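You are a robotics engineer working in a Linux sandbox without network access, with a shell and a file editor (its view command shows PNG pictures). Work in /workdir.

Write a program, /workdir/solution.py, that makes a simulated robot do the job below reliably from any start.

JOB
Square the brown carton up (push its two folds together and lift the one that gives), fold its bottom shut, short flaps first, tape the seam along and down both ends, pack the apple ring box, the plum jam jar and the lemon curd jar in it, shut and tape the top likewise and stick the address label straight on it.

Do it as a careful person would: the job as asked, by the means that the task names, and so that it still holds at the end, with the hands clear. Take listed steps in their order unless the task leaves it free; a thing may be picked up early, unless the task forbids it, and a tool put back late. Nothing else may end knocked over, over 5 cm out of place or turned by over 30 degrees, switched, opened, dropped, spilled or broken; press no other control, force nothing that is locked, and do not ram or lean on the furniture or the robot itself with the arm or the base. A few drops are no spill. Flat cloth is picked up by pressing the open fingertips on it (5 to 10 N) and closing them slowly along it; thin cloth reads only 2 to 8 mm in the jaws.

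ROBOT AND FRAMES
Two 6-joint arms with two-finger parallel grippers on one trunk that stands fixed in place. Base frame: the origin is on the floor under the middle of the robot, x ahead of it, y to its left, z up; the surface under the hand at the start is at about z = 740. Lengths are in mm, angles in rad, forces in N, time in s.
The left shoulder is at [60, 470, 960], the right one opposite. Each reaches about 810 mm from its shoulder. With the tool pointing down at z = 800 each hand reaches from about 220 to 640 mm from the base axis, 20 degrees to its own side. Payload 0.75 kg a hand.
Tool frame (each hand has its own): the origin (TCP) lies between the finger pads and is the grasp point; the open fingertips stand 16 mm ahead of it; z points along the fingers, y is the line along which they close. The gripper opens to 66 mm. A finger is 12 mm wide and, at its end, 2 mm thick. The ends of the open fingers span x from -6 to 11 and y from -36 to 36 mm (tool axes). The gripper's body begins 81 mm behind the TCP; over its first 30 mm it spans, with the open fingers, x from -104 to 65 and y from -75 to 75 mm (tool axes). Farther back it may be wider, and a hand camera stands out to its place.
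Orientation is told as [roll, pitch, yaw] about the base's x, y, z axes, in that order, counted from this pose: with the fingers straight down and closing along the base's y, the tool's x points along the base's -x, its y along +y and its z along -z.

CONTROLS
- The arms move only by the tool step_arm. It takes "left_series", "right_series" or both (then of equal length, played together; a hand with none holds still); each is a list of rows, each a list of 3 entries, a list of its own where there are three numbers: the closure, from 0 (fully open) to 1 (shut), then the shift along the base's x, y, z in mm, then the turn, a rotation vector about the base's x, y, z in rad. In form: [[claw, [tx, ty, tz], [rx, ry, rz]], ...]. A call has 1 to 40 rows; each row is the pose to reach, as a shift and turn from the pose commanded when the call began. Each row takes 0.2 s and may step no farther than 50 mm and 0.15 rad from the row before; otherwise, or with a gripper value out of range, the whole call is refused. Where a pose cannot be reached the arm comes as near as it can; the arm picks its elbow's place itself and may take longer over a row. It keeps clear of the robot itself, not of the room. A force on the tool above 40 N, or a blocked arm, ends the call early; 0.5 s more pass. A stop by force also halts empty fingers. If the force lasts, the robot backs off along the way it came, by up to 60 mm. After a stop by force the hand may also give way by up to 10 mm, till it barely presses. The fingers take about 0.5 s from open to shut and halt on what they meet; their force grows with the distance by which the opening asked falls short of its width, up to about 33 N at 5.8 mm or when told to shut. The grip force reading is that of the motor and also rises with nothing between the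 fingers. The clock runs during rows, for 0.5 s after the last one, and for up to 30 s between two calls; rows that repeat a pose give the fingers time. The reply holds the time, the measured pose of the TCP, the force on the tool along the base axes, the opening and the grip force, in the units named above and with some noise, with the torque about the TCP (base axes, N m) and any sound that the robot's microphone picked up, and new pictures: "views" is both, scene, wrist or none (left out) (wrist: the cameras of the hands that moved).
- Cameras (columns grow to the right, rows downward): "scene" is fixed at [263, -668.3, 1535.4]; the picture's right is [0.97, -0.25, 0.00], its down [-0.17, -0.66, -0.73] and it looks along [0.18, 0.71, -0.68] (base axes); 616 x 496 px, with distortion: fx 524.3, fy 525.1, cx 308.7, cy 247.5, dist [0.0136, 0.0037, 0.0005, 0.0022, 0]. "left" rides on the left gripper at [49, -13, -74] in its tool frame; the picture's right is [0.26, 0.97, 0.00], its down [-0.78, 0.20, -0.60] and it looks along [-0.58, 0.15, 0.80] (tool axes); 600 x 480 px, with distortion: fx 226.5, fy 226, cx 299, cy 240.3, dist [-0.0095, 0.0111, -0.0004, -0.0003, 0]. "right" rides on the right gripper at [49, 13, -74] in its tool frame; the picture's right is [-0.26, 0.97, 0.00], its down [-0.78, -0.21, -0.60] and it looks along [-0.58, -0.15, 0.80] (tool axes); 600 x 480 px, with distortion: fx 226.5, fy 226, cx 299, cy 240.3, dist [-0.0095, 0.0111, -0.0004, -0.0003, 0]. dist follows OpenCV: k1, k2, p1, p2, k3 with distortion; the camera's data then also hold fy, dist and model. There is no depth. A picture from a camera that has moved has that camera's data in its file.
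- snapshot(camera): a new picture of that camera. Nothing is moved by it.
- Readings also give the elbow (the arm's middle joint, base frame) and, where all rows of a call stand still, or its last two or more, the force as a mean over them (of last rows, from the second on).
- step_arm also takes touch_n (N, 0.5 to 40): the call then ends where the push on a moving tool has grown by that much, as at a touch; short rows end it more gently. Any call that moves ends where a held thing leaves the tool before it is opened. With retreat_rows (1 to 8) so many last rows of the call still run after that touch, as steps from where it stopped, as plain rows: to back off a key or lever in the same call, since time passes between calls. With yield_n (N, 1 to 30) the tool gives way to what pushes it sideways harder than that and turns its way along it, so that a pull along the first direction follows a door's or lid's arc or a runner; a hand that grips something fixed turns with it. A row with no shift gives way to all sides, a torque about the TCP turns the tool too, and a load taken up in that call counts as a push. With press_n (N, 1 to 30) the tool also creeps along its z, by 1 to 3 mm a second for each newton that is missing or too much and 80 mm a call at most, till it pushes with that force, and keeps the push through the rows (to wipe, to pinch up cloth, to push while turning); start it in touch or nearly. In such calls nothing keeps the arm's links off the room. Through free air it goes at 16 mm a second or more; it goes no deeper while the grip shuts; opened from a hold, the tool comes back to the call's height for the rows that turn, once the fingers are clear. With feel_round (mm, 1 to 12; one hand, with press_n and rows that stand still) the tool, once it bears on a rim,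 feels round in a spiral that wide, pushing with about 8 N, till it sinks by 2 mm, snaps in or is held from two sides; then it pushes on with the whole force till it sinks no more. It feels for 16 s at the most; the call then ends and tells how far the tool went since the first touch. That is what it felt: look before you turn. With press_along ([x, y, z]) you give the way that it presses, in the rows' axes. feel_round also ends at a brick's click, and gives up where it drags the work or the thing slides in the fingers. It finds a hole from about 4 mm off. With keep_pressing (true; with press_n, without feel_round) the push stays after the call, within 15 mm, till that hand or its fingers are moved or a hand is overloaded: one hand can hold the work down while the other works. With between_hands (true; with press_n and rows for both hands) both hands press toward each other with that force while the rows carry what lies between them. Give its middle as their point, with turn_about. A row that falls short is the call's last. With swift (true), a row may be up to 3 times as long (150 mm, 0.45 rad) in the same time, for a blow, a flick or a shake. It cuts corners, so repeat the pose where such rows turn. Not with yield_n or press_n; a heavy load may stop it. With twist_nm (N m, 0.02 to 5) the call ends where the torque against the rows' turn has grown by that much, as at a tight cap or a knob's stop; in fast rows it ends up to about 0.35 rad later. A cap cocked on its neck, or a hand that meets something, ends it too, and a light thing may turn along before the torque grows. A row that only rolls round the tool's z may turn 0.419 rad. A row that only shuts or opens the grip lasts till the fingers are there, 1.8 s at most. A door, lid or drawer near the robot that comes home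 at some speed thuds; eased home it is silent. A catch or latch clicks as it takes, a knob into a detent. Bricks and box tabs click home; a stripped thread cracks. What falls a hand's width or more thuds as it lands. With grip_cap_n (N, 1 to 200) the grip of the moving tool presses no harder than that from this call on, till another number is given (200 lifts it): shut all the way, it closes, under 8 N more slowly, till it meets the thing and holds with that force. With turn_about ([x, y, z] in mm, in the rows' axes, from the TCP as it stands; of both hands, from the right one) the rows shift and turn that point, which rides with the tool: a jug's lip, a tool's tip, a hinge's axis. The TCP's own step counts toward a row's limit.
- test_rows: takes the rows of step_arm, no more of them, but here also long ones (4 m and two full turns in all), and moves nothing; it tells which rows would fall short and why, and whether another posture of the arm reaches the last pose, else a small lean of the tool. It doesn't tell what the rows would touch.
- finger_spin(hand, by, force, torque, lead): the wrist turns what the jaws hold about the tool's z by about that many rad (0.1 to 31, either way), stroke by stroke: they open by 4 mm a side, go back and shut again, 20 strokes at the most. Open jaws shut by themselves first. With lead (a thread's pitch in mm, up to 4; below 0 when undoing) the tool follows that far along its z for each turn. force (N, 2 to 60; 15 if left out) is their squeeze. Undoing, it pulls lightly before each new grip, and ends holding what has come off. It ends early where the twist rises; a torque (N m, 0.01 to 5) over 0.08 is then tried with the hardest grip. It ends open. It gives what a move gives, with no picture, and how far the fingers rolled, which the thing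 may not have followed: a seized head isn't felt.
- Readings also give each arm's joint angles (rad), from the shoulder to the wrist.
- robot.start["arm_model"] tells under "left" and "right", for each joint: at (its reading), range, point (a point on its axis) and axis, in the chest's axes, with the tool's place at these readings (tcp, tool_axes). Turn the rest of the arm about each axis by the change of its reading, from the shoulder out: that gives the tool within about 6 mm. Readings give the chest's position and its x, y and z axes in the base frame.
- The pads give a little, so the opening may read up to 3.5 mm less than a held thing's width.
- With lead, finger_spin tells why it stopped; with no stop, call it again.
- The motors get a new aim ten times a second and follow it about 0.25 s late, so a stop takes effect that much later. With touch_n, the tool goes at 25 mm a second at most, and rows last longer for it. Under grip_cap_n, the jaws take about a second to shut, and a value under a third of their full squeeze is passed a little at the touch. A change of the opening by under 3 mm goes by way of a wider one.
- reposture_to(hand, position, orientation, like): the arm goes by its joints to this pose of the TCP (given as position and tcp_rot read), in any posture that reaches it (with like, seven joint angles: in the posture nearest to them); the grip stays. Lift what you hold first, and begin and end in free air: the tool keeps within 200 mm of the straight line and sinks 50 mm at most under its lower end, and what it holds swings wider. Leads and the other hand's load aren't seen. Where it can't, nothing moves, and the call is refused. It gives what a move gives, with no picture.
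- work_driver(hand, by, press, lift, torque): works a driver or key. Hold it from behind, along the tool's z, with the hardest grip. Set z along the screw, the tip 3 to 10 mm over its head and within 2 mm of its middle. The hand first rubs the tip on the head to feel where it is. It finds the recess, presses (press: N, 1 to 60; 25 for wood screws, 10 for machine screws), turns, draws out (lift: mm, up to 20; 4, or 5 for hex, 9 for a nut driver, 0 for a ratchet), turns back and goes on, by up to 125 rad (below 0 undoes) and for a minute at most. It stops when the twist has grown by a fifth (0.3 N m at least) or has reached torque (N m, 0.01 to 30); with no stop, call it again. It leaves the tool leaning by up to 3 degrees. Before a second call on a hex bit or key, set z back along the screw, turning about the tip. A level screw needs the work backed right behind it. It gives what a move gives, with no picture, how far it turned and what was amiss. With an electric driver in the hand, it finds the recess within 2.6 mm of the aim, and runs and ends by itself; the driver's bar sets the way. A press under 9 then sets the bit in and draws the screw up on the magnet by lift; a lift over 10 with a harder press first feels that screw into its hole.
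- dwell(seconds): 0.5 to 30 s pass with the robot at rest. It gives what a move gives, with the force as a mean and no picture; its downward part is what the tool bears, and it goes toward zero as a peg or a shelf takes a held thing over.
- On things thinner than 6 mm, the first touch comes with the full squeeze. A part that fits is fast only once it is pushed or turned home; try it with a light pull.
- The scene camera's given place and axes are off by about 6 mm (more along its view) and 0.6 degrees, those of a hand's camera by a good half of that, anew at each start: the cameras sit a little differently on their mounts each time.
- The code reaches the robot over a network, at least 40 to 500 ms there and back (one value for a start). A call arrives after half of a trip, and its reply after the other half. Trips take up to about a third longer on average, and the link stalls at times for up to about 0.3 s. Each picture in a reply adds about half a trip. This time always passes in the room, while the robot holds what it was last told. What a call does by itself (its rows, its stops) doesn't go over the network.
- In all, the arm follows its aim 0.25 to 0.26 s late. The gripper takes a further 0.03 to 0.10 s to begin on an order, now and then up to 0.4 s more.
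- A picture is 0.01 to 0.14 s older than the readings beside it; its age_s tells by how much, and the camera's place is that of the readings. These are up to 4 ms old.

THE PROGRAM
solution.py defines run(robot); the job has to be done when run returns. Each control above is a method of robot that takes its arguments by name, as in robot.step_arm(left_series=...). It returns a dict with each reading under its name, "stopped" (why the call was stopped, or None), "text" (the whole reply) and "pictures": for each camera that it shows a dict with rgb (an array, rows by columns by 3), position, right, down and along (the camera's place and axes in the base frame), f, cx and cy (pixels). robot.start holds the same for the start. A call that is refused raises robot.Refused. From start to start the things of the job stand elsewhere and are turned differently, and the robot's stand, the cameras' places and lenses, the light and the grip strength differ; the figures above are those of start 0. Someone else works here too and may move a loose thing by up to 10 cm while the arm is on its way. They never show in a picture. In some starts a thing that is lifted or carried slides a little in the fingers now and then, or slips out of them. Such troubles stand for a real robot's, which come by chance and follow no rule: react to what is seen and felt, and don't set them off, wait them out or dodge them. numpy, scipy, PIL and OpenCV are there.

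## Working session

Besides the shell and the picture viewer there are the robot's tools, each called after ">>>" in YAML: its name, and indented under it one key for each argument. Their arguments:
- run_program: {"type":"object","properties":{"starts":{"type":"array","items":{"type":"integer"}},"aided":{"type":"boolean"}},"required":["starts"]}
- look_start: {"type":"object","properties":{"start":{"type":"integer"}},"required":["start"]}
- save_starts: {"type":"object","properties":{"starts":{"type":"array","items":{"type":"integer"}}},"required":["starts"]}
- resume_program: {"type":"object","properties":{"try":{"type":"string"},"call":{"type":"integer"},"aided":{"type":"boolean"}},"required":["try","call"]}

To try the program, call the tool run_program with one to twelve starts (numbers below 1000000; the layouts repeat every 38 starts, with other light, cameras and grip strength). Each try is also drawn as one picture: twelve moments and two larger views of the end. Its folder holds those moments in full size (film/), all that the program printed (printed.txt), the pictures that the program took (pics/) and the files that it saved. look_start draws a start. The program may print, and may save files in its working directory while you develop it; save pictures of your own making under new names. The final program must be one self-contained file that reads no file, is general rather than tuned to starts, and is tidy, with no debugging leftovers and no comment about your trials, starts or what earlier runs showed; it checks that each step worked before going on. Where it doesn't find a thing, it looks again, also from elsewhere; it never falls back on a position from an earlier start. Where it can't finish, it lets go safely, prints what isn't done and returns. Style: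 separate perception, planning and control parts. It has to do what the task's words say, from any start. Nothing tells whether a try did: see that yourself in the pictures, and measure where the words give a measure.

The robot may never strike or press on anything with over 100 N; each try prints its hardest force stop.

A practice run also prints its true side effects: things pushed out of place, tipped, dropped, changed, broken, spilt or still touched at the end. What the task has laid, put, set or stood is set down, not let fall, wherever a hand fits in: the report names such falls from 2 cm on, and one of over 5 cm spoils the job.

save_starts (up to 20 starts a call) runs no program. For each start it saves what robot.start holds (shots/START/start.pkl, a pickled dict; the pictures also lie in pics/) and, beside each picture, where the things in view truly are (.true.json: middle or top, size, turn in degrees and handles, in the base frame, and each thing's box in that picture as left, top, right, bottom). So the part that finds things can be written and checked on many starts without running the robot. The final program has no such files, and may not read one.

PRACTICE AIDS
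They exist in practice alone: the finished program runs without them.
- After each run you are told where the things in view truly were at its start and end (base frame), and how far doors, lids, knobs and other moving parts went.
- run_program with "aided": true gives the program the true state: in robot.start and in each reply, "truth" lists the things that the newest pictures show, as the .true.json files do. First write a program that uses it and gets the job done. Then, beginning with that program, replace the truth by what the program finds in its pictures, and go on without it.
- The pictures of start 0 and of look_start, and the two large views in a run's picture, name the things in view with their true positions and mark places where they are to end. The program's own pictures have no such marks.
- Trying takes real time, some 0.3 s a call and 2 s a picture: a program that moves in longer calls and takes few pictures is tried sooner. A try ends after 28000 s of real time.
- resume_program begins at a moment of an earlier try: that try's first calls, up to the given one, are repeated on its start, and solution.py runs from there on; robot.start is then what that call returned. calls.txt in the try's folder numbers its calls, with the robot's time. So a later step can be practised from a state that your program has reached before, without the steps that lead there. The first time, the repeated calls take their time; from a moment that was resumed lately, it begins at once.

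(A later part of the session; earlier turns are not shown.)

```bash
cd /workdir; sed -n '/== 3/,$p' runs/058_start0/log.txt | cut -c1-170; echo; sed -n '/> lift_fold/,$p' runs/058_start12/log.txt | cut -c1-170; echo; sed -n '/> lift_fold/,$p' runs/058_start19/log.txt | cut -c1-170 | head -32
```

```text
== 3 stand the carton bottom up #86 t=236 real=386
> roll #86 t=236
     carton #89 24 [391 -112 -0 11] moved [2 12 -0] err [1.6 6.  0.2] share 0.46 n 199 (0, 'open', 'open') lb=0 fb=0 bb=0 rb=-0 lw=71 lt=0 ft=0 bt=0 rt=0
     carton #89 120 [391 -112 -0 11] moved [2 12 -0] err [1.6 6.  0.2] share 0.46 n 198 (0, 'open', 'open') lb=0 fb=0 bb=0 rb=-0 lw=71 lt=0 ft=0 bt=0 rt=0
     carton #98 24 [390 -135 -1 9] moved [-1 -23 -0] err [  0.9 -16.9   0. ] share 0.37 n 121 (0, 'open', 'open') lb=0 fb=0 bb=0 rb=-0 lw=71 lt=0 ft=0 bt=0 rt=0
     carton #98 120 [391 -135 -1 9] moved [-0 -23 -0] err [  1.2 -17.    0.1] share 0.40 n 130 (0, 'open', 'open') lb=0 fb=0 bb=0 rb=-0 lw=71 lt=0 ft=0 bt=0 rt=0
FAIL the carton is not to be seen as it should be roll:1766/reach_for_walls:1737/look_at_carton:1522

 > lift_fold #44 t=123 [399 -245 -91] 6.8 16
       #45 lift_fold:1718 l[402 -43 762] m[0 1 -2] F[-1 0 2] g39 r[395 -444 762] m[1 1 -0] F[1 -0 2] g40
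       #46 lift_fold:1719 l[402 -47 746] m[-0 1 -1] F[-4 7 2] g39 r[395 -438 750] m[2 0 -1] F[-8 -0 10] g40
       #47 settle:1224 l[402 -47 746] m[-0 1 -2] F[-4 6 2] g39 r[396 -438 750] m[1 1 -1] F[-8 -3 13] g42
       #48 settle:1224 l[402 -47 746] m[-0 1 -2] F[-4 6 2] g39 r[396 -438 750] m[1 1 -1] F[-13 -3 19] g42
       #49 lift_fold:1722 l[401 -51 747] m[0 -0 -3] F[-3 12 4] g39 r[399 -431 750] m[-3 -1 -1] F[1 -10 6] g40
       #50 lift_fold:1727 l[405 -51 747] m[-3 -0 -3] F[2 9 4] g39 r[398 -430 773] m[-1 -1 2] F[3 -14 -3] g40
       #51 lift_fold:1727 l[404 -49 744] m[-2 -2 0] F[-5 21 0] g39 r[397 -420 800] m[-1 -8 1] F[3 -15 -0] g40
 < lift_fold  [402 -238 773 89 0] lb=0 fb=0 bb=0 rb=-0 lw=20 lt=0 ft=0 bt=0 rt=-0
       #52 squeeze:1677 l[401 -48 744] m[0 -2 7] F[9 1 -6] g39 r[398 -406 828] m[-1 -3 1] F[3 -11 2] g40
       #53 squeeze:1677 l[396 -47 744] m[5 -6 32] F[19 -14 -8] g40 r[399 -393 847] m[-2 -3 -0] F[4 -9 3] g40
   txt #54 stops so far: 1 | stopped in row 7 (left hand): the arm was blocked (hand on something outside); the commanded pose is now the measured one
       #54 squeeze:1677 l[396 -47 754] m[0 0 0] F[4 -2 2] g39 r[399 -395 851] m[0 0 0] F[-0 -0 0] g40
FAIL stopped in row 7 (left hand): the arm was blocked (hand on something outside); the commanded pose is now the measured one square_up:1700/squeeze:1677/go:2218/go:1283

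 > lift_fold #61 t=197 [404 -222 -96] 6.8 16
       #62 lift_fold:1718 l[429 -21 765] m[-3 1 -4] F[-2 2 2] g39 r[382 -421 762] m[-0 1 0] F[-3 1 2] g40
       #63 lift_fold:1719 l[426 -26 749] m[-1 1 -5] F[-3 5 2] g39 r[384 -414 749] m[-1 0 0] F[-2 0 2] g40
       #64 settle:1224 l[425 -25 744] m[-0 -0 0] F[0 -1 4] g39 r[384 -414 748] m[-2 0 0] F[-2 -0 2] g40
       #65 settle:1224 l[425 -25 744] m[0 -1 0] F[-3 5 3] g39 r[381 -414 747] m[2 -0 2] F[2 -1 -3] g40
       #66 settle:1224 l[425 -25 744] m[0 -1 0] F[-3 4 5] g39 r[383 -414 750] m[-0 -0 -1] F[-0 1 -3] g40
       #67 lift_fold:1722 l[426 -28 744] m[-1 -2 -0] F[-5 17 5] g39 r[384 -407 752] m[-1 -2 -3] F[3 -10 -4] g40
       #68 lift_fold:1727 l[393 -54 745] m[32 24 -1] F[-3 6 2] g39 r[376 -384 778] m[7 -23 -3] F[3 -1 -4] g40
       #69 lift_fold:1727 l[387 -60 746] m[38 29 -2] F[-4 8 1] g39 r[374 -374 804] m[10 -31 -4] F[3 0 -4] g40
 < lift_fold  [396 -255 748 -89 0] lb=0 fb=0 bb=0 rb=0 lw=2 lt=0 ft=0 rt=-0 bt=0
       #70 squeeze:1677 l[385 -60 750] m[40 31 0] F[7 -10 -4] g39 r[378 -365 831] m[8 -21 -3] F[1 0 -2] g40
       #71 squeeze:1677 l[392 -56 774] m[32 25 1] F[6 -9 -1] g39 r[381 -355 851] m[6 -18 -4] F[-0 -1 -3] g40
       #72 squeeze:1677 l[392 -70 830] m[31 19 5] F[1 0 -3] g39 r[384 -353 856] m[4 -14 -4] F[-0 -0 -3] g40
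       #73 squeeze:1677 l[392 -99 876] m[26 14 6] F[6 -8 -2] g39 r[387 -326 881] m[4 -12 -4] F[1 -0 -3] g40
       #74 squeeze:1677 l[382 -145 914] m[32 16 2] F[-5 7 1] g39 r[389 -270 903] m[7 -17 -5] F[-2 -1 1] g40
       #75 squeeze:1677 l[381 -144 927] m[33 15 10] F[0 0 -4] g39 r[389 -271 924] m[8 -16 -5] F[1 0 -3] g40
       #76 squeeze:1677 l[372 66 931] m[20 13 5] F[5 -4 -3] g39 r[374 -64 924] m[18 -16 -6] F[-4 -3 0] g40
       #77 squeeze:1677 l[373 68 911] m[19 11 5] F[1 -1 2] g39 r[374 -63 903] m[18 -17 -5] F[1 1 2] g40
       #78 squeeze:1677 l[383 43 928] m[9 3 6] F[-3 3 0] g39 r[386 -123 878] m[6 -8 -2] F[0 -0 2] g40
       #79 squeeze:1677 l[385 21 935] m[7 0 7] F[-4 3 0] g39 r[388 -169 836] m[4 -5 -3] F[0 0 1] g40
       #80 squeeze:1677 l[389 13 940] m[3 -2 5] F[-5 4 1] g39 r[390 -189 803] m[2 -2 -2] F[1 1 2] g40
       #81 square_up:1709 l[389 12 940] m[3 -2 5] F[-4 3 1] g39 r[391 -225 803] m[1 -2 -2] F[3 2 -4] g40
       #82 square_up:1710 l[389 47 953] m[3 -1 7] F[4 -4 -2] g39 r[389 -235 861] m[3 -1 -1] F[1 1 -3] g40
       #83 square_up:1711 l[368 107 1005] m[4 -2 6] F[5 -3 -2] g39 r[372 -286 951] m[-0 -1 0] F[0 1 -3] g40
< square_up  [396 -256 748 89 0] lb=0 fb=0 bb=0 rb=0 lw=2 lt=0 ft=0 rt=-0 bt=0
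== 3 stand the carton bottom up #83 t=248 real=416
> roll #83 t=248
     carton #86 24 [392 -141 -6 8] moved [3 -17 -6] err [ -4.4 115.4 -95.3] share 0.35 n 127 (0, 'open', 'open') lb=0 fb=0 bb=0 rb=0 lw=2 lt=0 ft=0 rt=-0 bt=0
     carton #86 120 [392 -141 -6 8] moved [3 -17 -6] err [ -4.5 115.4 -95.2] share 0.34 n 125 (0, 'open', 'open') lb=0 fb=0 bb=0 rb=0 lw=2 lt=0 ft=0 rt=-0 bt=0
     carton #92 120 [392 -149 -7 9] moved [3 -25 -7] err [ -4.7 107.  -96.6] share 0.26 n 129 (0, 'open', 'open') lb=0 fb=0 bb=0 rb=0 lw=2 lt=0 ft=0 rt=-0 bt=0
     carton #100 120 [411 -138 -1 9] moved [22 -14 -1] err [ 14.  118.1 -90.8] share 0.33 n 179 (0, 'open', 'open') lb=0 fb=0 bb=0 rb=0 lw=2 lt=0 ft=0 rt=-0 bt=0
FAIL the carton is not to be seen as it should be roll:1765/look_at_carton:1522
```

View /workdir/runs/058_start12/film/11_140s.png

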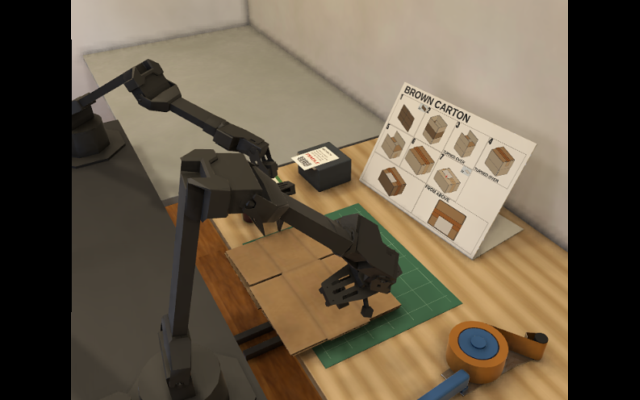

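```bash
cd /workdir; for s in 33 10 2 0; do echo S$s; grep -A11 '> lift_fold' runs/058_start$s/log.txt | cut -c1-150 | grep -v settle| head -9;  done; for s in 33 19; do echo old S$s; grep -A11 '> lift_fold' runs/057_start$s/log.txt | cut -c1-150 | grep -v settle| head -8;  done; grep -h "find.*flat" runs/058_start{33,19}/log.txt | cut -c1-150
```

```text
S33
 > lift_fold #97 t=256 [421 -189 -75] 6.8 16
       #98 lift_fold:1718 l[368 6 762] m[1 2 -2] F[-0 1 2] g40 r[473 -382 765] m[-1 2 -3] F[0 0 2] g40
       #99 lift_fold:1719 l[370 2 745] m[-1 1 -1] F[-3 4 3] g40 r[470 -375 751] m[1 0 -2] F[0 -1 2] g40
       #102 lift_fold:1722 l[370 -9 751] m[1 7 -6] F[-3 6 4] g40 r[465 -354 749] m[5 -15 -0] F[6 -3 -2] g40
       #103 lift_fold:1727 l[365 -17 751] m[6 15 -7] F[2 -2 1] g40 r[454 -332 770] m[16 -36 5] F[5 -0 -4] g40
       #104 lift_fold:1727 l[361 -21 752] m[10 19 -8] F[2 -3 1] g40 r[449 -319 798] m[19 -47 3] F[4 -1 -3] g40
 < lift_fold  [416 -162 748 -74 0] lb=0 fb=0 bb=0 rb=-0 lw=2 lt=0 ft=0 rt=0 bt=0
       #105 squeeze:1677 l[359 -18 758] m[12 18 -7] F[3 -7 -3] g40 r[450 -316 825] m[14 -31 3] F[5 -0 -3] g40
       #106 squeeze:1677 l[362 -17 781] m[9 14 -5] F[3 -6 -3] g40 r[448 -309 842] m[13 -26 4] F[4 -0 -1] g40
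S10
 > lift_fold #48 t=169 [365 -115 -99] 6.8 16
       #49 lift_fold:1718 l[397 86 762] m[1 -0 -2] F[0 -1 2] g40 r[333 -311 760] m[1 -0 2] F[-2 -0 2] g40
       #50 lift_fold:1719 l[398 79 746] m[-1 1 -2] F[-3 4 2] g40 r[335 -305 748] m[-1 -0 0] F[-5 -4 12] g40
       #53 lift_fold:1722 l[390 72 743] m[6 3 1] F[-4 9 2] g40 r[339 -304 749] m[-4 4 -0] F[-3 -15 6] g39
       #54 lift_fold:1727 l[391 74 743] m[5 2 1] F[0 11 4] g40 r[334 -298 775] m[2 -1 -1] F[1 -11 -4] g40
       #55 lift_fold:1727 l[391 74 743] m[5 2 1] F[1 12 3] g40 r[330 -291 803] m[6 -5 -2] F[-1 -10 -2] g40
 < lift_fold  [365 -112 774 80 0] lb=0 fb=0 bb=0 rb=-0 lw=21 lt=0 ft=0 bt=0 rt=-0
       #56 squeeze:1677 l[387 76 744] m[9 2 7] F[7 5 -4] g40 r[338 -276 831] m[1 -2 -3] F[-2 -12 2] g40
       #57 squeeze:1677 l[389 73 772] m[7 1 4] F[5 4 -4] g39 r[341 -264 849] m[0 -1 -2] F[-2 -9 2] g40
S2
 > lift_fold #96 t=231 [419 -132 -110] 6.8 16
       #97 lift_fold:1718 l[489 56 764] m[0 3 -3] F[0 -1 1] g40 r[351 -318 761] m[-0 0 1] F[-2 0 3] g40
       #98 lift_fold:1719 l[487 55 746] m[0 -1 -2] F[-4 2 3] g40 r[355 -315 748] m[-2 1 1] F[-3 -2 6] g40
       #102 lift_fold:1722 l[485 49 746] m[-0 1 -2] F[-5 14 3] g40 r[354 -308 748] m[1 -0 1] F[-7 -10 4] g40
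       #103 lift_fold:1727 l[485 50 745] m[-0 -0 -0] F[6 8 -1] g40 r[352 -305 773] m[3 -2 2] F[-2 -9 -4] g40
       #104 lift_fold:1727 l[484 48 744] m[2 2 -0] F[2 14 0] g40 r[352 -299 800] m[4 -6 1] F[-2 -11 -2] g40
 < lift_fold  [417 -130 774 70 0] lb=0 fb=0 bb=0 rb=0 lw=20 lt=0 ft=0 bt=0 rt=-0
       #105 squeeze:1677 l[482 50 744] m[4 1 6] F[15 4 -5] g40 r[360 -287 827] m[2 0 2] F[-4 -13 1] g40
       #106 squeeze:1677 l[481 47 772] m[4 1 4] F[13 2 -2] g40 r[365 -275 846] m[2 0 0] F[-5 -10 3] g40
S0
 > lift_fold #64 t=193 [423 -130 -88] 6.8 16
       #65 lift_fold:1718 l[415 72 763] m[0 2 -3] F[-1 -0 2] g40 r[430 -328 762] m[1 1 0] F[-3 0 2] g40
       #66 lift_fold:1719 l[415 69 747] m[-0 -0 -3] F[-4 3 2] g40 r[431 -323 749] m[-0 0 -0] F[-4 -1 2] g40
       #70 lift_fold:1722 l[413 63 744] m[3 1 -0] F[-5 11 4] g40 r[429 -317 749] m[1 0 -0] F[1 -10 2] g40
       #71 lift_fold:1727 l[413 64 743] m[2 -0 1] F[-6 15 3] g40 r[427 -314 774] m[2 -2 0] F[6 -12 -3] g40
       #72 lift_fold:1727 l[413 64 743] m[2 -1 1] F[-4 16 4] g40 r[426 -306 803] m[4 -7 -2] F[4 -12 -0] g40
 < lift_fold  [418 -126 775 -88 0] lb=0 fb=0 bb=0 rb=-0 lw=21 lt=0 ft=0 bt=0 rt=-0
       #73 squeeze:1677 l[410 63 743] m[5 1 8] F[4 5 -5] g40 r[427 -292 831] m[2 -3 -3] F[-1 -11 2] g40
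       #74 squeeze:1677 l[411 60 769] m[4 2 6] F[3 6 -4] g40 r[427 -279 850] m[2 -2 -3] F[-1 -10 3] g40
old S33
 > lift_fold #62 t=180 [388 -248 -86] 6.8 16
       #63 lift_fold:1718 l[376 -47 767] m[-2 1 -6] F[-3 4 1] g39 r[403 -448 763] m[-2 2 -1] F[-2 0 3] g40
       #64 lift_fold:1719 l[374 -53 743] m[0 1 -7] F[-3 5 3] g39 r[400 -440 750] m[1 -1 -1] F[0 -1 3] g40
       #66 lift_fold:1721 l[373 -56 743] m[2 1 -6] F[-5 12 4] g39 r[401 -435 749] m[-1 0 -0] F[4 -10 -4] g40
       #67 lift_fold:1726 l[374 -58 743] m[0 2 -6] F[-2 12 4] g39 r[401 -433 776] m[-1 -1 -1] F[4 -13 -4] g40
       #68 lift_fold:1726 l[375 -58 742] m[-0 3 -6] F[-1 12 3] g39 r[401 -426 803] m[-0 -6 -3] F[5 -14 1] g40
 < lift_fold  [389 -246 775 -87 0] lb=0 fb=0 bb=0 rb=-0 lw=22 lt=0 ft=0 rt=-0 bt=0
       #69 squeeze:1677 l[370 -56 746] m[5 2 4] F[5 -0 -5] g39 r[400 -409 831] m[-1 -4 -2] F[4 -10 0] g40
old S19
 > lift_fold #61 t=196 [402 -222 -96] 6.8 16
       #62 lift_fold:1718 l[427 -21 766] m[-3 1 -5] F[-1 1 1] g39 r[381 -419 761] m[-0 1 1] F[-3 0 1] g40
       #63 lift_fold:1719 l[423 -26 744] m[0 -0 -7] F[-7 11 6] g40 r[382 -414 748] m[-1 0 1] F[-2 -0 2] g40
       #66 lift_fold:1721 l[425 -28 744] m[-2 -1 -7] F[-4 15 5] g39 r[381 -406 750] m[1 -1 -1] F[2 -9 -3] g40
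       #67 lift_fold:1726 l[426 -29 744] m[-3 -1 -7] F[-4 18 5] g39 r[380 -403 776] m[2 -4 -2] F[2 -12 -3] g40
       #68 lift_fold:1726 l[426 -29 744] m[-3 -0 -7] F[3 12 13] g40 r[380 -395 803] m[3 -8 -3] F[1 -12 -0] g40
 < lift_fold  [404 -214 776 84 0] lb=0 fb=0 bb=0 rb=-0 lw=22 lt=0 ft=0 rt=-0 bt=0
       #69 squeeze:1677 l[422 -28 745] m[1 0 5] F[10 0 -6] g40 r[382 -381 832] m[3 -4 -3] F[1 -9 1] g40
     find #39 flat carton [438 -227 -76] err [-3.7  0.4  0.1] true [441 -228 -76 744 0]
     find #79 flat carton [438 -227 -76] err [-3.2  0.6  0.2] true [441 -228 -76 744 0]
     find #92 flat carton [423 -188 -74] err [0.1 1.5 0.6] true [423 -189 -75 744 0]
     find #97 flat carton [421 -189 -75] err [-1.7  0.6  0.1] true [423 -189 -75 744 0]
     find #39 flat carton [419 -241 -95] err [-1.7 -2.3  0. ] true [421 -239 -95 744 0]
     find #44 flat carton [419 -240 -95] err [-2.3 -1.5  0.2] true [421 -239 -95 744 0]
     find #56 flat carton [405 -221 -96] err [ 0.2 -1.3 -0.4] true [405 -220 -96 744 0]
     find #61 flat carton [404 -222 -96] err [-1.  -2.9 -0.2] true [405 -220 -96 744 0]
```

```bash
cd /workdir; sed -n '/== 3/,$p' runs/058_start10/log.txt | cut -c1-170 | sed 's/ [lfbr]t=-\?0//g'
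```

```text
== 3 stand the carton bottom up #69 t=212 real=379
> roll #69 t=212
     carton #72 24 [390 -119 -1 9] moved [1 5 -1] err [-3.2 -0.2  0.4] share 0.60 n 278 (0, 'open', 'open') lb=0 fb=0 bb=0 rb=0 lw=81
     carton #81 24 [390 -120 -1 9] moved [-0 -1 -0] err [-3.3 -0.9  0.2] share 0.62 n 226 (0, 'open', 'open') lb=0 fb=0 bb=0 rb=0 lw=81
       #82 roll:1772 l[391 -4 894] m[1 -1 -2] F[-1 3 2] g52 r[388 -235 892] m[0 1 -0] F[-1 -2 3] g53
       #83 roll:1774 l[396 -35 894] m[-5 -3 -2] F[-2 5 3] g52 r[393 -207 892] m[-4 5 -0] F[-2 -4 3] g52
       #84 roll:1775 l[395 -36 894] m[-4 -1 -2] F[-0 11 4] g52 r[392 -205 892] m[-4 3 -0] F[-1 -10 4] g52
       #85 roll:1783 l[434 -36 910] m[-0 -2 0] F[-5 13 1] g52 r[434 -205 909] m[0 3 1] F[-4 -9 -0] g52
       #86 roll:1787 l[434 -36 903] m[0 -2 -1] F[1 8 1] g52 r[435 -205 901] m[-1 3 1] F[0 -10 2] g52
       #87 roll:1787 l[433 -36 894] m[1 -2 1] F[1 8 1] g52 r[435 -205 893] m[-1 3 1] F[1 -9 1] g52
       #88 roll:1787 l[433 -36 886] m[1 -2 0] F[1 8 2] g52 r[434 -204 885] m[-0 2 2] F[1 -9 1] g52
       #89 roll:1787 l[433 -36 877] m[1 -2 2] F[-0 8 2] g52 r[434 -204 877] m[0 2 2] F[-0 -10 1] g52
       #90 roll:1787 l[434 -35 871] m[-0 -3 -1] F[-1 13 4] g52 r[434 -204 874] m[-0 2 -3] F[-4 -12 8] g52
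       #91 roll:1787 l[435 -36 870] m[-1 -2 -8] F[-4 13 7] g53 r[435 -204 867] m[-1 2 -4] F[-2 -10 7] g53
       #92 roll:1793 l[437 -35 865] m[-3 -3 -3] F[-0 1 2] g53 r[435 -204 862] m[-1 2 1] F[-2 -1 3] g53
       #93 leave_wall:1799 l[433 -10 860] m[1 -0 2] F[5 -4 -3] g52 r[432 -229 862] m[2 -1 0] F[4 1 -4] g53
       #94 leave_wall:1799 l[424 35 933] m[0 0 -0] F[5 -4 -2] g52 r[423 -273 932] m[1 -2 1] F[4 1 -3] g53
< roll  [394 -120 871 -1 90] lb=0 fb=0 bb=0 rb=0 lw=91 bt=1
== 4 fold the bottom shut #94 t=262 real=465
> fold_shut #94 t=262
 > centre_carton #94 t=262 22
     carton #97 24 [392 -120 -0 1] moved [0 -0 -0] err [-2.  -0.1  0.4] share 0.65 n 283 (1, 'open', 'open') lb=0 fb=0 bb=0 rb=0 lw=91 bt=1
 < centre_carton  [394 -120 871 -1 90] lb=0 fb=0 bb=0 rb=0 lw=91 bt=1
 > fold_short_flaps #97 t=262
     carton #106 24 [393 -119 -0 1] moved [1 1 0] err [-1.3  0.5  0.4] share 0.68 n 293 (1, 'open', 'open') lb=0 fb=0 bb=0 rb=0 lw=91 bt=1
       #107 fold_short:1862 l[273 -138 971] m[-0 -1 -2] F[-1 1 1] g0 r[483 -126 986] m[-0 -0 -1] F[6 5 1] g66
       #108 fold_short:1864 l[283 -141 973] m[-0 1 -3] F[-0 9 0] g0 r[472 -126 984] m[-1 -0 1] F[7 5 1] g66
       #109 fold_short:1864 l[294 -140 969] m[0 1 -0] F[-3 -3 4] g0 r[457 -126 983] m[2 -0 1] F[9 4 1] g66
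       #110 fold_short:1864 l[300 -143 968] m[9 4 -3] F[-6 9 1] g0 r[448 -130 980] m[-4 3 1] F[10 5 -0] g66
       #111 fold_short:1864 l[319 -140 957] m[2 1 -0] F[-5 -1 4] g0 r[432 -128 976] m[-1 1 -1] F[10 4 1] g66
       #112 fold_short:1864 l[333 -139 947] m[-1 -0 -2] F[-5 -1 5] g0 r[416 -123 969] m[3 -3 -3] F[6 2 1] g66
       #113 fold_short:1867 l[339 -139 933] m[-1 0 0] F[-2 3 8] g0 r[410 -123 963] m[2 -3 -4] F[3 2 4] g66
       #114 fold_short:1867 l[348 -135 921] m[-7 -5 3] F[-0 -1 4] g0 r[406 -124 951] m[2 -2 2] F[5 4 4] g65
       #115 fold_short:1869 l[347 -135 920] m[-7 -5 4] F[-0 -1 5] g0 r[399 -126 933] m[0 0 3] F[4 6 3] g65
       #116 fold_short:1869 l[348 -135 920] m[-7 -5 4] F[0 -2 4] g0 r[397 -127 919] m[-1 0 2] F[1 2 4] g66
       #117 fold_short:1869 l[348 -134 918] m[-7 -5 6] F[0 0 4] g0 r[398 -127 911] m[-1 0 0] F[1 1 5] g66
       #118 fold_short:1870 l[311 -140 953] m[-1 1 7] F[-0 -2 -3] g0 r[397 -127 911] m[-1 1 1] F[4 2 4] g66
       #119 fold_short:1873 l[240 -141 993] m[1 2 7] F[-0 -5 -2] g0 r[397 -127 911] m[-1 1 1] F[4 3 5] g66
 < fold_short_flaps  [398 -122 871 0 90] lb=96 fb=-1 bb=0 rb=96 lw=92 bt=2
 > fold_left_flap #119 t=307
       #120 fold_left_:1886 l[240 -141 993] m[1 1 6] F[0 -5 -2] g0 r[395 -142 911] m[1 0 0] F[5 4 2] g65
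     carton #124 24 [394 -139 1 1] moved [1 -19 1] err [-2.2 -0.7  0.7] share 0.45 n 139 (1, None, 'open') lb=95 fb=-1 bb=0 rb=96 lw=92 bt=3
     carton #124 120 [395 -136 0 2] moved [2 -17 0] err [-1.1  1.7  0. ] share 0.45 n 142 (1, None, 'open') lb=95 fb=-1 bb=0 rb=96 lw=92 bt=3
       #125 fold_left_:1890 l[384 -30 958] m[5 2 4] F[-3 5 -0] g66 r[395 -143 912] m[1 1 -0] F[2 3 3] g65
       #126 fold_left_:1890 l[394 -44 958] m[-5 -4 0] F[-4 7 -0] g66 r[399 -148 912] m[-3 6 -0] F[2 1 3] g66
       #127 fold_left_:1890 l[397 -68 955] m[-8 -4 -5] F[-3 8 2] g66 r[401 -150 912] m[-5 7 -0] F[3 0 4] g66
       #128 fold_left_:1890 l[397 -90 944] m[-7 -1 -6] F[-1 6 5] g66 r[401 -150 912] m[-4 8 -0] F[3 1 3] g66
       #129 fold_left_:1890 l[397 -101 939] m[-8 -0 -15] F[-4 12 13] g66 r[402 -153 912] m[-5 11 -0] F[-1 -6 4] g66
       #130 fold_left_:1891 l[389 -100 895] m[1 1 5] F[4 1 13] g66 r[397 -169 1012] m[-1 2 -0] F[1 0 -3] g66
       #131 fold_left_:1895 l[387 -97 896] m[2 -2 1] F[3 -1 6] g66 r[398 -169 1013] m[-1 2 -1] F[0 1 -2] g66
 < fold_left_flap  [400 -160 871 -1 90] lb=90 fb=90 bb=0 rb=90 lw=88 ft=-1 bt=13
 > fold_right_flap #131 t=334
     carton #135 24 [397 -158 -2 -1] moved [2 -21 -2] err [-2.6  2.4 -1.6] share 0.43 n 101 (1, None, 'open') lb=90 fb=90 bb=0 rb=90 lw=88 ft=-1 bt=2
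     carton #135 120 [397 -158 -2 -1] moved [2 -21 -2] err [-2.6  2.4 -1.6] share 0.43 n 101 (1, None, 'open') lb=90 fb=90 bb=0 rb=90 lw=88 ft=-1 bt=2
       #136 fold_right:1909 l[386 -97 896] m[4 -2 1] F[3 -0 4] g66 r[389 -262 985] m[4 -6 -0] F[4 1 1] g39
       #137 fold_right:1909 l[385 -97 896] m[4 -2 1] F[3 -1 5] g66 r[393 -246 981] m[1 -2 2] F[-3 -2 -0] g39
       #138 fold_right:1909 l[385 -97 896] m[4 -2 1] F[2 2 6] g66 r[398 -235 977] m[-4 6 0] F[-3 -6 0] g39
       #139 fold_right:1909 l[385 -97 896] m[4 -3 1] F[1 2 6] g66 r[398 -218 972] m[-4 3 -4] F[-0 -6 6] g39
       #140 fold_right:1909 l[385 -97 896] m[5 -3 1] F[2 1 5] g66 r[397 -201 958] m[-2 -2 -3] F[4 -2 7] g39
       #141 fold_right:1911 l[385 -97 896] m[5 -2 1] F[3 -1 5] g66 r[395 -195 939] m[-0 -1 0] F[4 2 9] g39
       #142 fold_right:1911 l[383 -98 896] m[7 -2 1] F[2 2 5] g66 r[395 -193 927] m[0 0 -2] F[1 -3 15] g39
 < fold_right_flap  [400 -160 871 -1 90] lb=90 fb=90 bb=90 rb=90 lw=88 bt=1
 > hand_over #142 t=358
     carton #145 24 [398 -160 -1 -2] moved [1 -2 1] err [-1.7 -0.1 -0.2] share 0.74 n 160 (1, 'shut', 'open') lb=90 fb=90 bb=90 rb=90 lw=88 bt=1
       #146 hand_over:1923 l[391 -74 971] m[-1 -1 1] F[0 -1 -2] g66 r[396 -192 927] m[-0 -1 -2] F[1 -0 15] g39
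       #147 hand_over:1925 l[347 -118 1009] m[-0 -0 2] F[3 -8 -0] g66 r[395 -192 927] m[0 -1 -2] F[0 -0 14] g39
       #148 hand_over:1927 l[346 -132 980] m[-0 -3 2] F[-2 6 0] g66 r[395 -192 927] m[0 -1 -2] F[1 0 15] g39
       #149 hand_over:1927 l[347 -152 956] m[-1 1 -1] F[-2 8 2] g66 r[395 -192 927] m[0 -1 -2] F[1 -1 15] g39
       #150 hand_over:1927 l[348 -162 935] m[-2 -1 -3] F[-2 8 3] g66 r[396 -192 927] m[-0 -1 -2] F[1 -1 15] g39
       #151 hand_over:1929 l[347 -163 927] m[-2 0 -4] F[-2 4 20] g66 r[396 -192 927] m[-0 -0 -2] F[2 -0 13] g39
       #152 hand_over:1930 l[346 -164 927] m[-1 1 -5] F[-0 1 21] g66 r[391 -234 999] m[4 1 6] F[1 0 -2] g39
 < hand_over  [400 -161 871 -1 90] lb=90 fb=90 bb=90 rb=90 lw=88 ft=-1 bt=2
< fold_shut  [400 -161 871 -1 90] lb=90 fb=90 bb=90 rb=90 lw=88 ft=-1 bt=2
== 5 tape the bottom #152 t=376 real=688
> tape #152 t=376
 > take_gun #152 t=376
     find #156 tape gun [458 -442 9] err [ 1.   0.1 -0.1] true [457 -442 9 769 0]
       #157 take_gun:1952 l[346 -164 927] m[-1 1 -5] F[0 1 21] g66 r[431 -462 782] m[0 -0 1] F[-3 0 3] g46
       #158 take_gun:1953 l[346 -164 927] m[-1 1 -5] F[0 1 21] g66 r[431 -464 751] m[0 1 1] F[-1 -0 3] g46
       #159 settle:1224 l[346 -164 927] m[-1 1 -5] F[-0 1 22] g66 r[433 -462 754] m[-1 -0 -2] F[-2 0 -4] g46
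       #160 settle:1224 l[346 -164 927] m[-1 1 -5] F[1 1 21] g66 r[432 -463 752] m[-1 0 0] F[2 -0 2] g46
       #161 take_gun:1955 l[346 -164 927] m[-1 1 -5] F[0 1 22] g66 r[431 -462 752] m[0 -1 1] F[2 0 1] g22
       #162 take_gun:1957 l[346 -164 927] m[-1 1 -5] F[-0 2 21] g66 r[428 -462 775] m[3 -0 4] F[2 -0 -8] g22
     in hand #163 (array([-0.7, -1.7, -0.9]), array([ 1.2, -4. , -1.3]))
       #164 take_gun:1959 l[346 -164 927] m[-1 1 -5] F[-0 1 21] g66 r[428 -462 905] m[3 -0 4] F[0 -1 -5] g22
 < take_gun  [400 -161 871 -1 90] lb=90 fb=90 bb=90 rb=90 lw=88 ft=-1 bt=2
 > run_tape #164 t=402
     in hand #167 (array([0.6, 0.3, 1.1]), array([-0.5,  0. ,  0.1]))
     carton #170 24 [398 -160 -0 -1] moved [-0 -1 0] err [-2.   0.8  0.2] share 0.77 n 107 (1, 'shut', 'open') lb=90 fb=90 bb=90 rb=90 lw=88 ft=-1 bt=2
       #171 run_tape:2016 l[346 -164 927] m[-0 1 -5] F[-0 0 21] g66 r[530 -141 1042] m[2 0 4] F[7 2 -3] g22
       #172 roll_to:2008 l[346 -164 927] m[-0 1 -5] F[0 1 21] g66 r[524 -141 1044] m[0 0 3] F[8 4 -3] g22
   txt #173 heard: rip
       #173 roll_to:2008 l[345 -165 927] m[1 2 -4] F[-0 0 22] g66 r[498 -143 1048] m[-4 3 -1] F[13 3 -3] g23
   txt #174 heard: rip
       #174 roll_to:2008 l[345 -165 927] m[1 2 -4] F[-0 0 20] g66 r[496 -138 1068] m[-4 -2 -1] F[5 0 -7] g23
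   txt #175 heard: rip
       #175 roll_to:2008 l[345 -165 927] m[1 2 -4] F[1 -0 20] g66 r[495 -138 1092] m[-3 -3 -2] F[2 -1 -5] g23
   txt #176 heard: rip
       #176 roll_to:2008 l[345 -165 927] m[1 2 -4] F[0 -0 22] g66 r[488 -138 1099] m[1 -3 0] F[11 2 0] g23
       #177 roll_to:2008 l[345 -165 927] m[1 2 -4] F[-0 0 20] g66 r[484 -142 1099] m[-1 1 1] F[12 4 2] g23
       #178 roll_to:2008 l[345 -165 927] m[1 2 -4] F[-0 1 21] g66 r[483 -147 1092] m[-10 10 3] F[10 3 2] g23
       #179 roll_to:2008 l[341 -166 927] m[4 4 -5] F[-1 1 20] g66 r[432 -149 1079] m[-12 16 13] F[15 3 -4] g23
       #180 roll_to:2008 l[341 -167 927] m[4 4 -5] F[-0 -0 21] g66 r[369 -136 1076] m[-5 5 11] F[13 2 -3] g23
       #181 run_tape:2024 l[336 -163 934] m[10 -0 19] F[-1 1 -10] g66 r[364 -136 1082] m[13 0 9] F[6 -5 2] g22
       #182 run_tape:2026 l[390 -97 954] m[-2 -1 1] F[5 -5 -2] g0 r[355 -129 1084] m[17 -7 5] F[4 -0 -2] g22
   txt #183 heard: rip
       #183 run_tape:2027 l[397 -86 895] m[-9 -13 25] F[2 1 8] g0 r[356 -130 1084] m[15 -6 5] F[4 -1 -4] g22
       #184 roll_to:2008 l[396 -85 889] m[-8 -14 31] F[3 1 3] g0 r[298 -136 1082] m[-16 3 -8] F[14 3 2] g23
   txt #185 stops so far: 1 | stopped in row 13 (right hand): the arm was blocked; the commanded pose is now the measured one
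       #185 roll_to:2008 l[388 -87 886] m[0 -11 35] F[-2 3 -0] g0 r[258 -141 1075] m[0 0 0] F[2 -1 -2] g24
FAIL stopped in row 13 (right hand): the arm was blocked; the commanded pose is now the measured one tape:1937/run_tape:2029/roll_to:2008/go:1211/go:2218/go:1283/play:131
```

View /workdir/runs/058_start10/film.png

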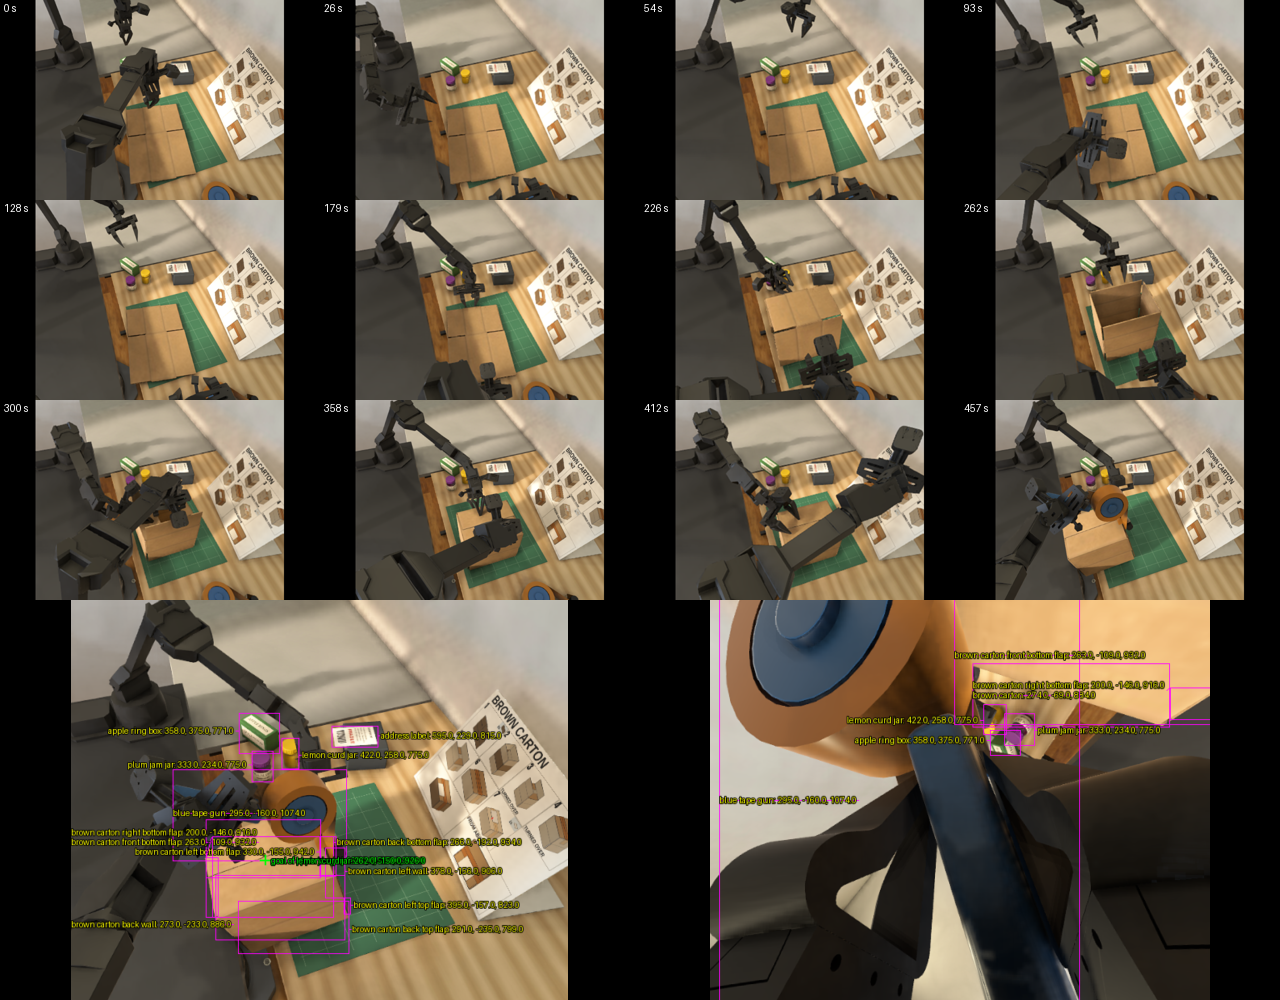

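```bash
cd /workdir; sed -n '/== 3/,$p' runs/058_start2/log.txt | cut -c1-170 | sed 's/ [lfbr]t=-\?0//g'; grep -n "def tape" -B2 -A48 dev/job.py | sed -n 1,80p
```

```text
== 3 stand the carton bottom up #118 t=269 real=482
> roll #118 t=269
     carton #121 24 [394 -115 -1 7] moved [5 9 -1] err [ 2.2 -0.6 -0.3] share 0.59 n 239 (0, 'open', 'open') lb=0 fb=0 bb=0 rb=0 lw=83
     carton #130 24 [396 -117 2 7] moved [2 -2 2] err [ 4.1 -2.7  2.1] share 0.61 n 171 (0, 'open', 'open') lb=0 fb=0 bb=0 rb=0 lw=83
       #131 roll:1772 l[393 -3 894] m[-0 -2 -2] F[-2 2 2] g52 r[399 -228 892] m[-0 0 -0] F[-3 -0 3] g53
       #132 roll:1774 l[397 -33 894] m[-4 -2 -2] F[-2 5 2] g52 r[401 -204 892] m[-3 5 0] F[-3 -2 3] g53
       #133 roll:1775 l[397 -33 893] m[-4 -2 -1] F[-3 14 3] g53 r[401 -203 892] m[-3 4 0] F[-3 -11 3] g52
       #134 roll:1783 l[436 -35 909] m[-2 -3 1] F[-4 15 0] g53 r[431 -205 908] m[3 3 2] F[-5 -11 1] g52
       #135 roll:1787 l[437 -35 904] m[-3 -3 -2] F[-0 10 1] g53 r[433 -205 901] m[1 3 1] F[0 -11 1] g52
       #136 roll:1787 l[437 -35 896] m[-3 -3 -2] F[1 8 2] g53 r[430 -205 894] m[4 3 1] F[0 -9 2] g52
       #137 roll:1787 l[437 -35 887] m[-3 -3 -0] F[-1 10 2] g53 r[430 -205 884] m[4 3 2] F[-1 -10 1] g52
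       #138 roll:1787 l[437 -35 880] m[-3 -3 -1] F[1 8 0] g53 r[430 -205 877] m[4 3 1] F[0 -9 1] g52
       #139 roll:1787 l[437 -35 872] m[-3 -3 -1] F[1 9 2] g53 r[429 -205 869] m[5 3 2] F[-2 -10 3] g52
       #140 roll:1787 l[438 -35 870] m[-4 -3 -8] F[-3 13 8] g52 r[431 -205 863] m[3 3 -0] F[-5 -12 7] g53
       #141 roll:1787 l[438 -35 862] m[-4 -3 -7] F[-2 11 5] g52 r[432 -205 857] m[2 3 -3] F[-3 -10 6] g52
       #142 roll:1793 l[438 -35 858] m[-4 -3 -3] F[-1 2 2] g52 r[433 -205 853] m[1 3 1] F[-3 -1 2] g52
       #143 leave_wall:1799 l[431 -11 853] m[3 1 2] F[4 -4 -3] g52 r[432 -233 853] m[2 3 1] F[3 1 -2] g52
       #144 leave_wall:1799 l[422 33 923] m[2 2 1] F[3 -3 -3] g52 r[420 -277 924] m[4 2 1] F[5 0 -3] g52
< roll  [389 -119 871 1 90] lb=0 fb=0 bb=0 rb=0 lw=87
== 4 fold the bottom shut #144 t=314 real=561
> fold_shut #144 t=314
 > centre_carton #144 t=314 22
     carton #147 24 [391 -118 -1 -2] moved [-1 2 -1] err [ 2.3  0.9 -1.3] share 0.60 n 158 (1, 'open', 'open') lb=0 fb=0 bb=0 rb=0 lw=87
 < centre_carton  [389 -119 871 1 90] lb=0 fb=0 bb=0 rb=0 lw=87
 > fold_short_flaps #147 t=314
     carton #156 24 [393 -121 -0 -2] moved [2 -3 1] err [ 4.2 -2.  -0.7] share 0.60 n 312 (1, 'open', 'open') lb=0 fb=0 bb=0 rb=0 lw=87
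       #157 fold_short:1862 l[272 -141 975] m[0 0 -5] F[-1 8 -0] g0 r[482 -127 984] m[1 -0 1] F[7 5 1] g65
       #158 fold_short:1864 l[280 -142 967] m[2 1 2] F[-1 2 2] g0 r[472 -128 984] m[-0 -0 1] F[8 4 0] g65
       #159 fold_short:1864 l[293 -141 969] m[1 1 0] F[-4 7 -0] g0 r[460 -130 984] m[-1 2 -0] F[11 4 -1] g65
       #160 fold_short:1864 l[302 -143 967] m[6 3 -2] F[-6 9 0] g0 r[444 -130 981] m[1 2 0] F[8 3 -1] g65
       #161 fold_short:1864 l[321 -141 955] m[0 -0 2] F[-3 -5 4] g0 r[432 -126 978] m[-1 -1 -3] F[8 3 1] g65
       #162 fold_short:1864 l[346 -136 955] m[-14 -5 -9] F[-3 0 5] g0 r[414 -122 968] m[5 -6 -2] F[6 4 2] g64
       #163 fold_short:1867 l[328 -145 928] m[10 4 5] F[-2 5 5] g0 r[416 -129 962] m[-4 2 -3] F[4 2 5] g64
       #164 fold_short:1867 l[325 -149 925] m[16 8 -1] F[-4 -7 8] g0 r[417 -133 960] m[-9 6 -7] F[10 4 10] g64
       #165 fold_short:1869 l[304 -156 922] m[36 15 3] F[-7 -4 6] g0 r[413 -139 935] m[-13 11 1] F[8 0 8] g64
       #166 fold_short:1869 l[305 -156 922] m[35 15 2] F[-7 -5 6] g0 r[416 -137 930] m[-20 9 -10] F[16 1 19] g63
       #167 fold_short:1869 l[320 -150 925] m[21 10 -0] F[-2 -2 3] g0 r[390 -116 903] m[6 -11 9] F[4 -1 15] g64
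       #168 fold_short:1870 l[319 -135 940] m[-8 -6 19] F[1 -13 -5] g0 r[377 -117 907] m[19 -11 5] F[4 5 8] g66
       #169 fold_short:1873 l[253 -131 992] m[-13 -9 7] F[0 -5 -1] g0 r[378 -118 907] m[18 -10 5] F[4 4 7] g66
 < fold_short_flaps  [352 -108 871 6 90] lb=20 fb=-1 bb=0 rb=84 lw=91
 > fold_left_flap #169 t=353
       #170 fold_left_:1886 l[253 -131 993] m[-13 -9 6] F[-0 -6 -0] g0 r[377 -134 906] m[19 -10 5] F[5 5 8] g65
     carton #174 24 [365 -120 9 -3] moved [-29 1 9] err [14.5  3.1  1.3] share 0.34 n 101 (1, None, 'open') lb=20 fb=-1 bb=0 rb=85 lw=91 bt=7
     carton #174 120 [352 -123 9 -1] moved [-41 -2 9] err [2.4 0.3 1.4] share 0.50 n 153 (1, None, 'open') lb=20 fb=-1 bb=0 rb=85 lw=91 bt=7
       #175 fold_left_:1890 l[326 -17 957] m[5 0 4] F[4 -4 -1] g66 r[376 -134 906] m[20 -10 6] F[3 4 6] g66
       #176 fold_left_:1890 l[334 -37 960] m[0 -0 -2] F[-6 10 3] g65 r[383 -141 906] m[13 -3 6] F[2 -2 6] g65
       #177 fold_left_:1890 l[336 -61 952] m[1 1 -3] F[-6 11 5] g66 r[390 -150 905] m[6 7 7] F[4 -5 5] g65
       #178 fold_left_:1890 l[339 -80 942] m[2 1 -4] F[-7 13 7] g65 r[391 -153 905] m[5 9 7] F[4 -8 7] g65
       #179 fold_left_:1890 l[343 -88 922] m[-1 -1 2] F[-4 8 4] g66 r[389 -151 905] m[7 7 7] F[6 -3 7] g65
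       #180 fold_left_:1891 l[344 -85 889] m[-2 -3 12] F[1 -2 2] g66 r[376 -159 1001] m[20 -10 11] F[0 1 -3] g66
       #181 fold_left_:1895 l[342 -81 876] m[-0 -6 21] F[0 -0 1] g66 r[376 -159 1001] m[20 -10 11] F[1 1 -3] g66
 < fold_left_flap  [360 -196 871 15 90] lb=16 fb=2 bb=1 rb=48 lw=91 bt=16
 > fold_right_flap #181 t=377
     carton #185 24 [372 -105 3 2] moved [19 18 -6] err [  8.1  92.6 -13.9] share 0.16 n 46 (1, None, 'open') lb=16 fb=2 bb=1 rb=48 lw=90 bt=4
     carton #185 120 [367 -196 16 1] moved [15 -73 7] err [ 3.8  1.6 -1.3] share 0.45 n 112 (1, None, 'open') lb=16 fb=2 bb=1 rb=48 lw=90 bt=4
       #186 fold_right:1909 l[341 -80 872] m[0 -8 25] F[0 1 2] g66 r[392 -296 985] m[4 -7 -0] F[-4 0 -1] g40
       #187 fold_right:1909 l[341 -80 872] m[0 -8 25] F[-0 1 1] g66 r[391 -281 983] m[0 -2 0] F[-1 -0 2] g40
       #188 fold_right:1909 l[341 -80 872] m[0 -8 26] F[-1 0 1] g66 r[386 -264 977] m[1 -1 1] F[-0 -0 1] g40
       #189 fold_right:1909 l[341 -80 871] m[0 -8 26] F[1 0 1] g66 r[382 -252 969] m[0 1 -1] F[1 0 3] g40
       #190 fold_right:1909 l[341 -80 871] m[0 -8 26] F[-0 1 1] g66 r[379 -237 969] m[1 -4 -14] F[-2 -4 27] g41
   txt #191 stops so far: 1, the hardest at 51 N | stopped in row 3 (right hand): the force on the tool passed its limit at 51 N (the readings are from after the stop); t
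       #191 fold_right:1911 l[341 -80 871] m[1 -8 26] F[0 -0 -0] g66 r[379 -234 970] m[0 0 0] F[-2 1 2] g40
FAIL stopped in row 3 (right hand): the force on the tool passed its limit at 51 N (the readings are from after the stop); the commanded pose is now the measured one fold
103-    b.mem['at']={h:g[1].T@(V(139,-52,0)-g[0])}
104-    b.mem['held']={h:np.array([[*(g[1].T@(V(*k[:3])-g[0])),k[3]] for k in P])}
105:def tape(b,F=10,W=6):
106-    from gun import graspT,gunR,gtool,roller
107-    h='right'; g=graspT(); g=(g[0]+V(3,-2,0),g[1]); c,e,n=top(b); c=c+Z*2; body=box(c-Z*89,(220,170,180)); t=np.zeros(3)
108-    def go(x,z,al,nrm=None,f=0,drag=0,**k):
109-        N=0*Z if nrm is None else e*np.sin(np.radians(nrm))+Z*np.cos(np.radians(nrm)); D=np.cross(N,n); G=gunR(-e,al)
110-        ext=N*f-D*drag; a=G@unit(V(36,180,0)); flex=.55*ext+2.9*a*(a@ext)+n*12; P=c+e*x+Z*z
111-        b.go(right=gtool(P+t-flex,G,g),fr=-ext,**{'step':5,'turn':.06,**k})
112-        r=roller(b,g)[0]+flex; E=P-r; t[:]=np.clip(t+.7*(E-N*(N@E) if nrm in(None,0,90,-90) else n*(n@E)),-15,15); r=r-c
113-        T=b.T['blue tape gun']; s_=unit(Rz(0)@(np.array(T['centre'])-T['handles'][0])); s_=ex(n*np.radians(11.2))@s_; tr=np.array(T['centre'])+139*s_-52*np.cross(-n,s_)-c
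114-        b.log('#%d %d,%d rol %s true %s t %s F %s M %.2f'%(b.n,x,z,V(r@e,r@n,r[2]).round(),V(tr@e,tr@n,tr[2]).round(),t.round(),b.force(h).round(),b.o['right_moment']@n),b.T['back wall']['centre'],b.o['right_finger_gap'])
115-    if np.linalg.norm(roller(b,g)[0]-c-e*145)>60: b.move(h,gtool(c+e*145+Z*30-n*12,gunR(-e,-14),g),ROOM+[body],flip=False)
116-    go(135,-45,-12,step=10); go(126,-45,-12,views='both'); go(120.5,-45,-12,90,W,least=4,hold=3)
117-    go(120.5,-25,-12,90,W,2); go(120.5,-2,-12,90,W,2,views='both')
118-    go(119,9,-13,55,W,2,least=3); go(112,13,-14,20,7,2,least=3); go(100,12,-15,0,F,2,least=3); go(65,12,-20,0,F,2); go(25,12,-24,0,F,2,views='both')
119-    p,R=b.aim('left'); c,e,n=top(b); c=c+Z*2; R1=lean(-n,50); p1=c+n*62-e*10
120-    b.go(left=(p+Z*30,R),fl=0*Z,least=2); b.go(left=tip(p1+Z*35,R1,1),step=15); b.go(left=tip(p1,R1),fl=-Z*22,step=8,views='scene'); st(b,'moved')
121-    c,e,n=top(b); c=c+Z*2
122-    go(-25,12,-32,0,F,2); go(-70,12,-42,0,9,2,views='both'); c,e,n=top(b); c=c+Z*2; go(-104,12,-52,0,8,2,views='both')
123-    go(-116,11,-55,0,4,2,least=3); go(-128,4,-57,least=3); go(-130,-14,-58,least=3); go(-120.5,-16,-58,-90,6,1,least=4); go(-120.5,-32,-58,-90,6,2); go(-120.5,-50,-58,-90,6,2,views='both')
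124-    for al in(-50,-44,-38): go(-120.5-max(0,al+41)*.45,-50,al,-90,6)
125-    b.snap('scene'); go(-145,-50,-38); go(-150,40,-42,step=10,views='both')
126-def putgun(b,height=180):
127-    from gun import graspT
128-    h='right'; c,e,n=top(b); body=box(V(c[0],c[1],742+height/2),(220,170,height))
129-    p,R=b.aim('left'); b.go(left=(p+Z*70+Y*60,R),fl=0*Z)
130-    c=V(487,-477,769); G=Rz(19); g=graspT(); p,R=c+G@g[0],G@g[1]
131-    b.move(h,(p+Z*110,R),ROOM[:3]+ROOM[4:]+[body],flip=False); b.go(right=(p+Z*25,R),step=15); settle(b,right=(p+Z*25,R),tol=2,n=1); b.snap(h); b.thing('blue tape gun')
132-    b.load[h]=None; b.mem['at']={}; b.mem['held']={}
133-    b.go(right=(b.aim(h)[0]-Z*25,R),step=5,views='wrist'); st(b,'down'); b.thing('blue tape gun')
134-    b.go(right=(None,None,.3),hold=3); b.go(right=(b.aim(h)[0]+Z*90,R),step=15,views='wrist'); b.thing('blue tape gun')
135-def roll(b,c0,c1,top,body,phi0=0,t1=50,g=.25,f=7):
136-    def clamp(c,phi,gap,t=65):
137-        G=Ry(phi0+phi-90); return dict(left=tip(c+Y*gap,G@lean(-Y,t)),right=tip(c-Y*gap,G@lean(Y,t)))
138-    k=clamp(c0+Z*30,0,118)
139-    for h in H: b.move(h,k[h],ROOM+[body],flip=True,g=g)
140-    b.go(**clamp(c0,0,102),step=15); b.go(**clamp(c0,0,82),step=8); st(b,'near')
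141-    b.go(**clamp(c0,0,82),fl=-Y*f,fr=Y*f,least=4,views='scene'); st(b,'clamped')
142-    W=[clamp(V(c0[0],c0[1],top),0,82)]+[clamp(V(*(c0+(c1-c0)*a/90)[:2],top+(c1[2]+30-top)*max(0,a-50)/40),a,82,65+(t1-65)*a/90) for a in range(10,91,10)]
143-    b.go(**{h:[w[h] for w in W] for h in H},step=12,views='scene'); st(b,'turned'); qs(b)
144-    b.go(**clamp(c1,90,82,t1),step=6); st(b,'down')
145-    b.go(**clamp(c1,90,82,t1),fl=0*Y,fr=0*Y,least=3)
146-    b.go(**clamp(c1,90,110,t1),step=8,views='scene'); st(b,'free')
147-def flip1(b,spot):
148-    c,e,n=top(b); c0=V(c[0],c[1],885); roll(b,c0,V(spot[0]+50,(c[1]+spot[1])/2,742+108),742+200,box(c-Z*89,(220,170,180)),phi0=10)
149-def flip2(b,spot):
150-    T=b.T['brown carton']; c=V(T['centre'][0],T['centre'][1]-81.5,742+108) if not b.fake else V(spot[0]+35,-105,850)
151-    roll(b,c+V(-18,0,50),V(spot[0]+50,spot[1],742+3+70),742+200,box(c-X*40,(180,170,216)),t1=42)
152-GOODS=('apple ring box','plum jam jar','lemon curd jar')
153-def base(b):
```

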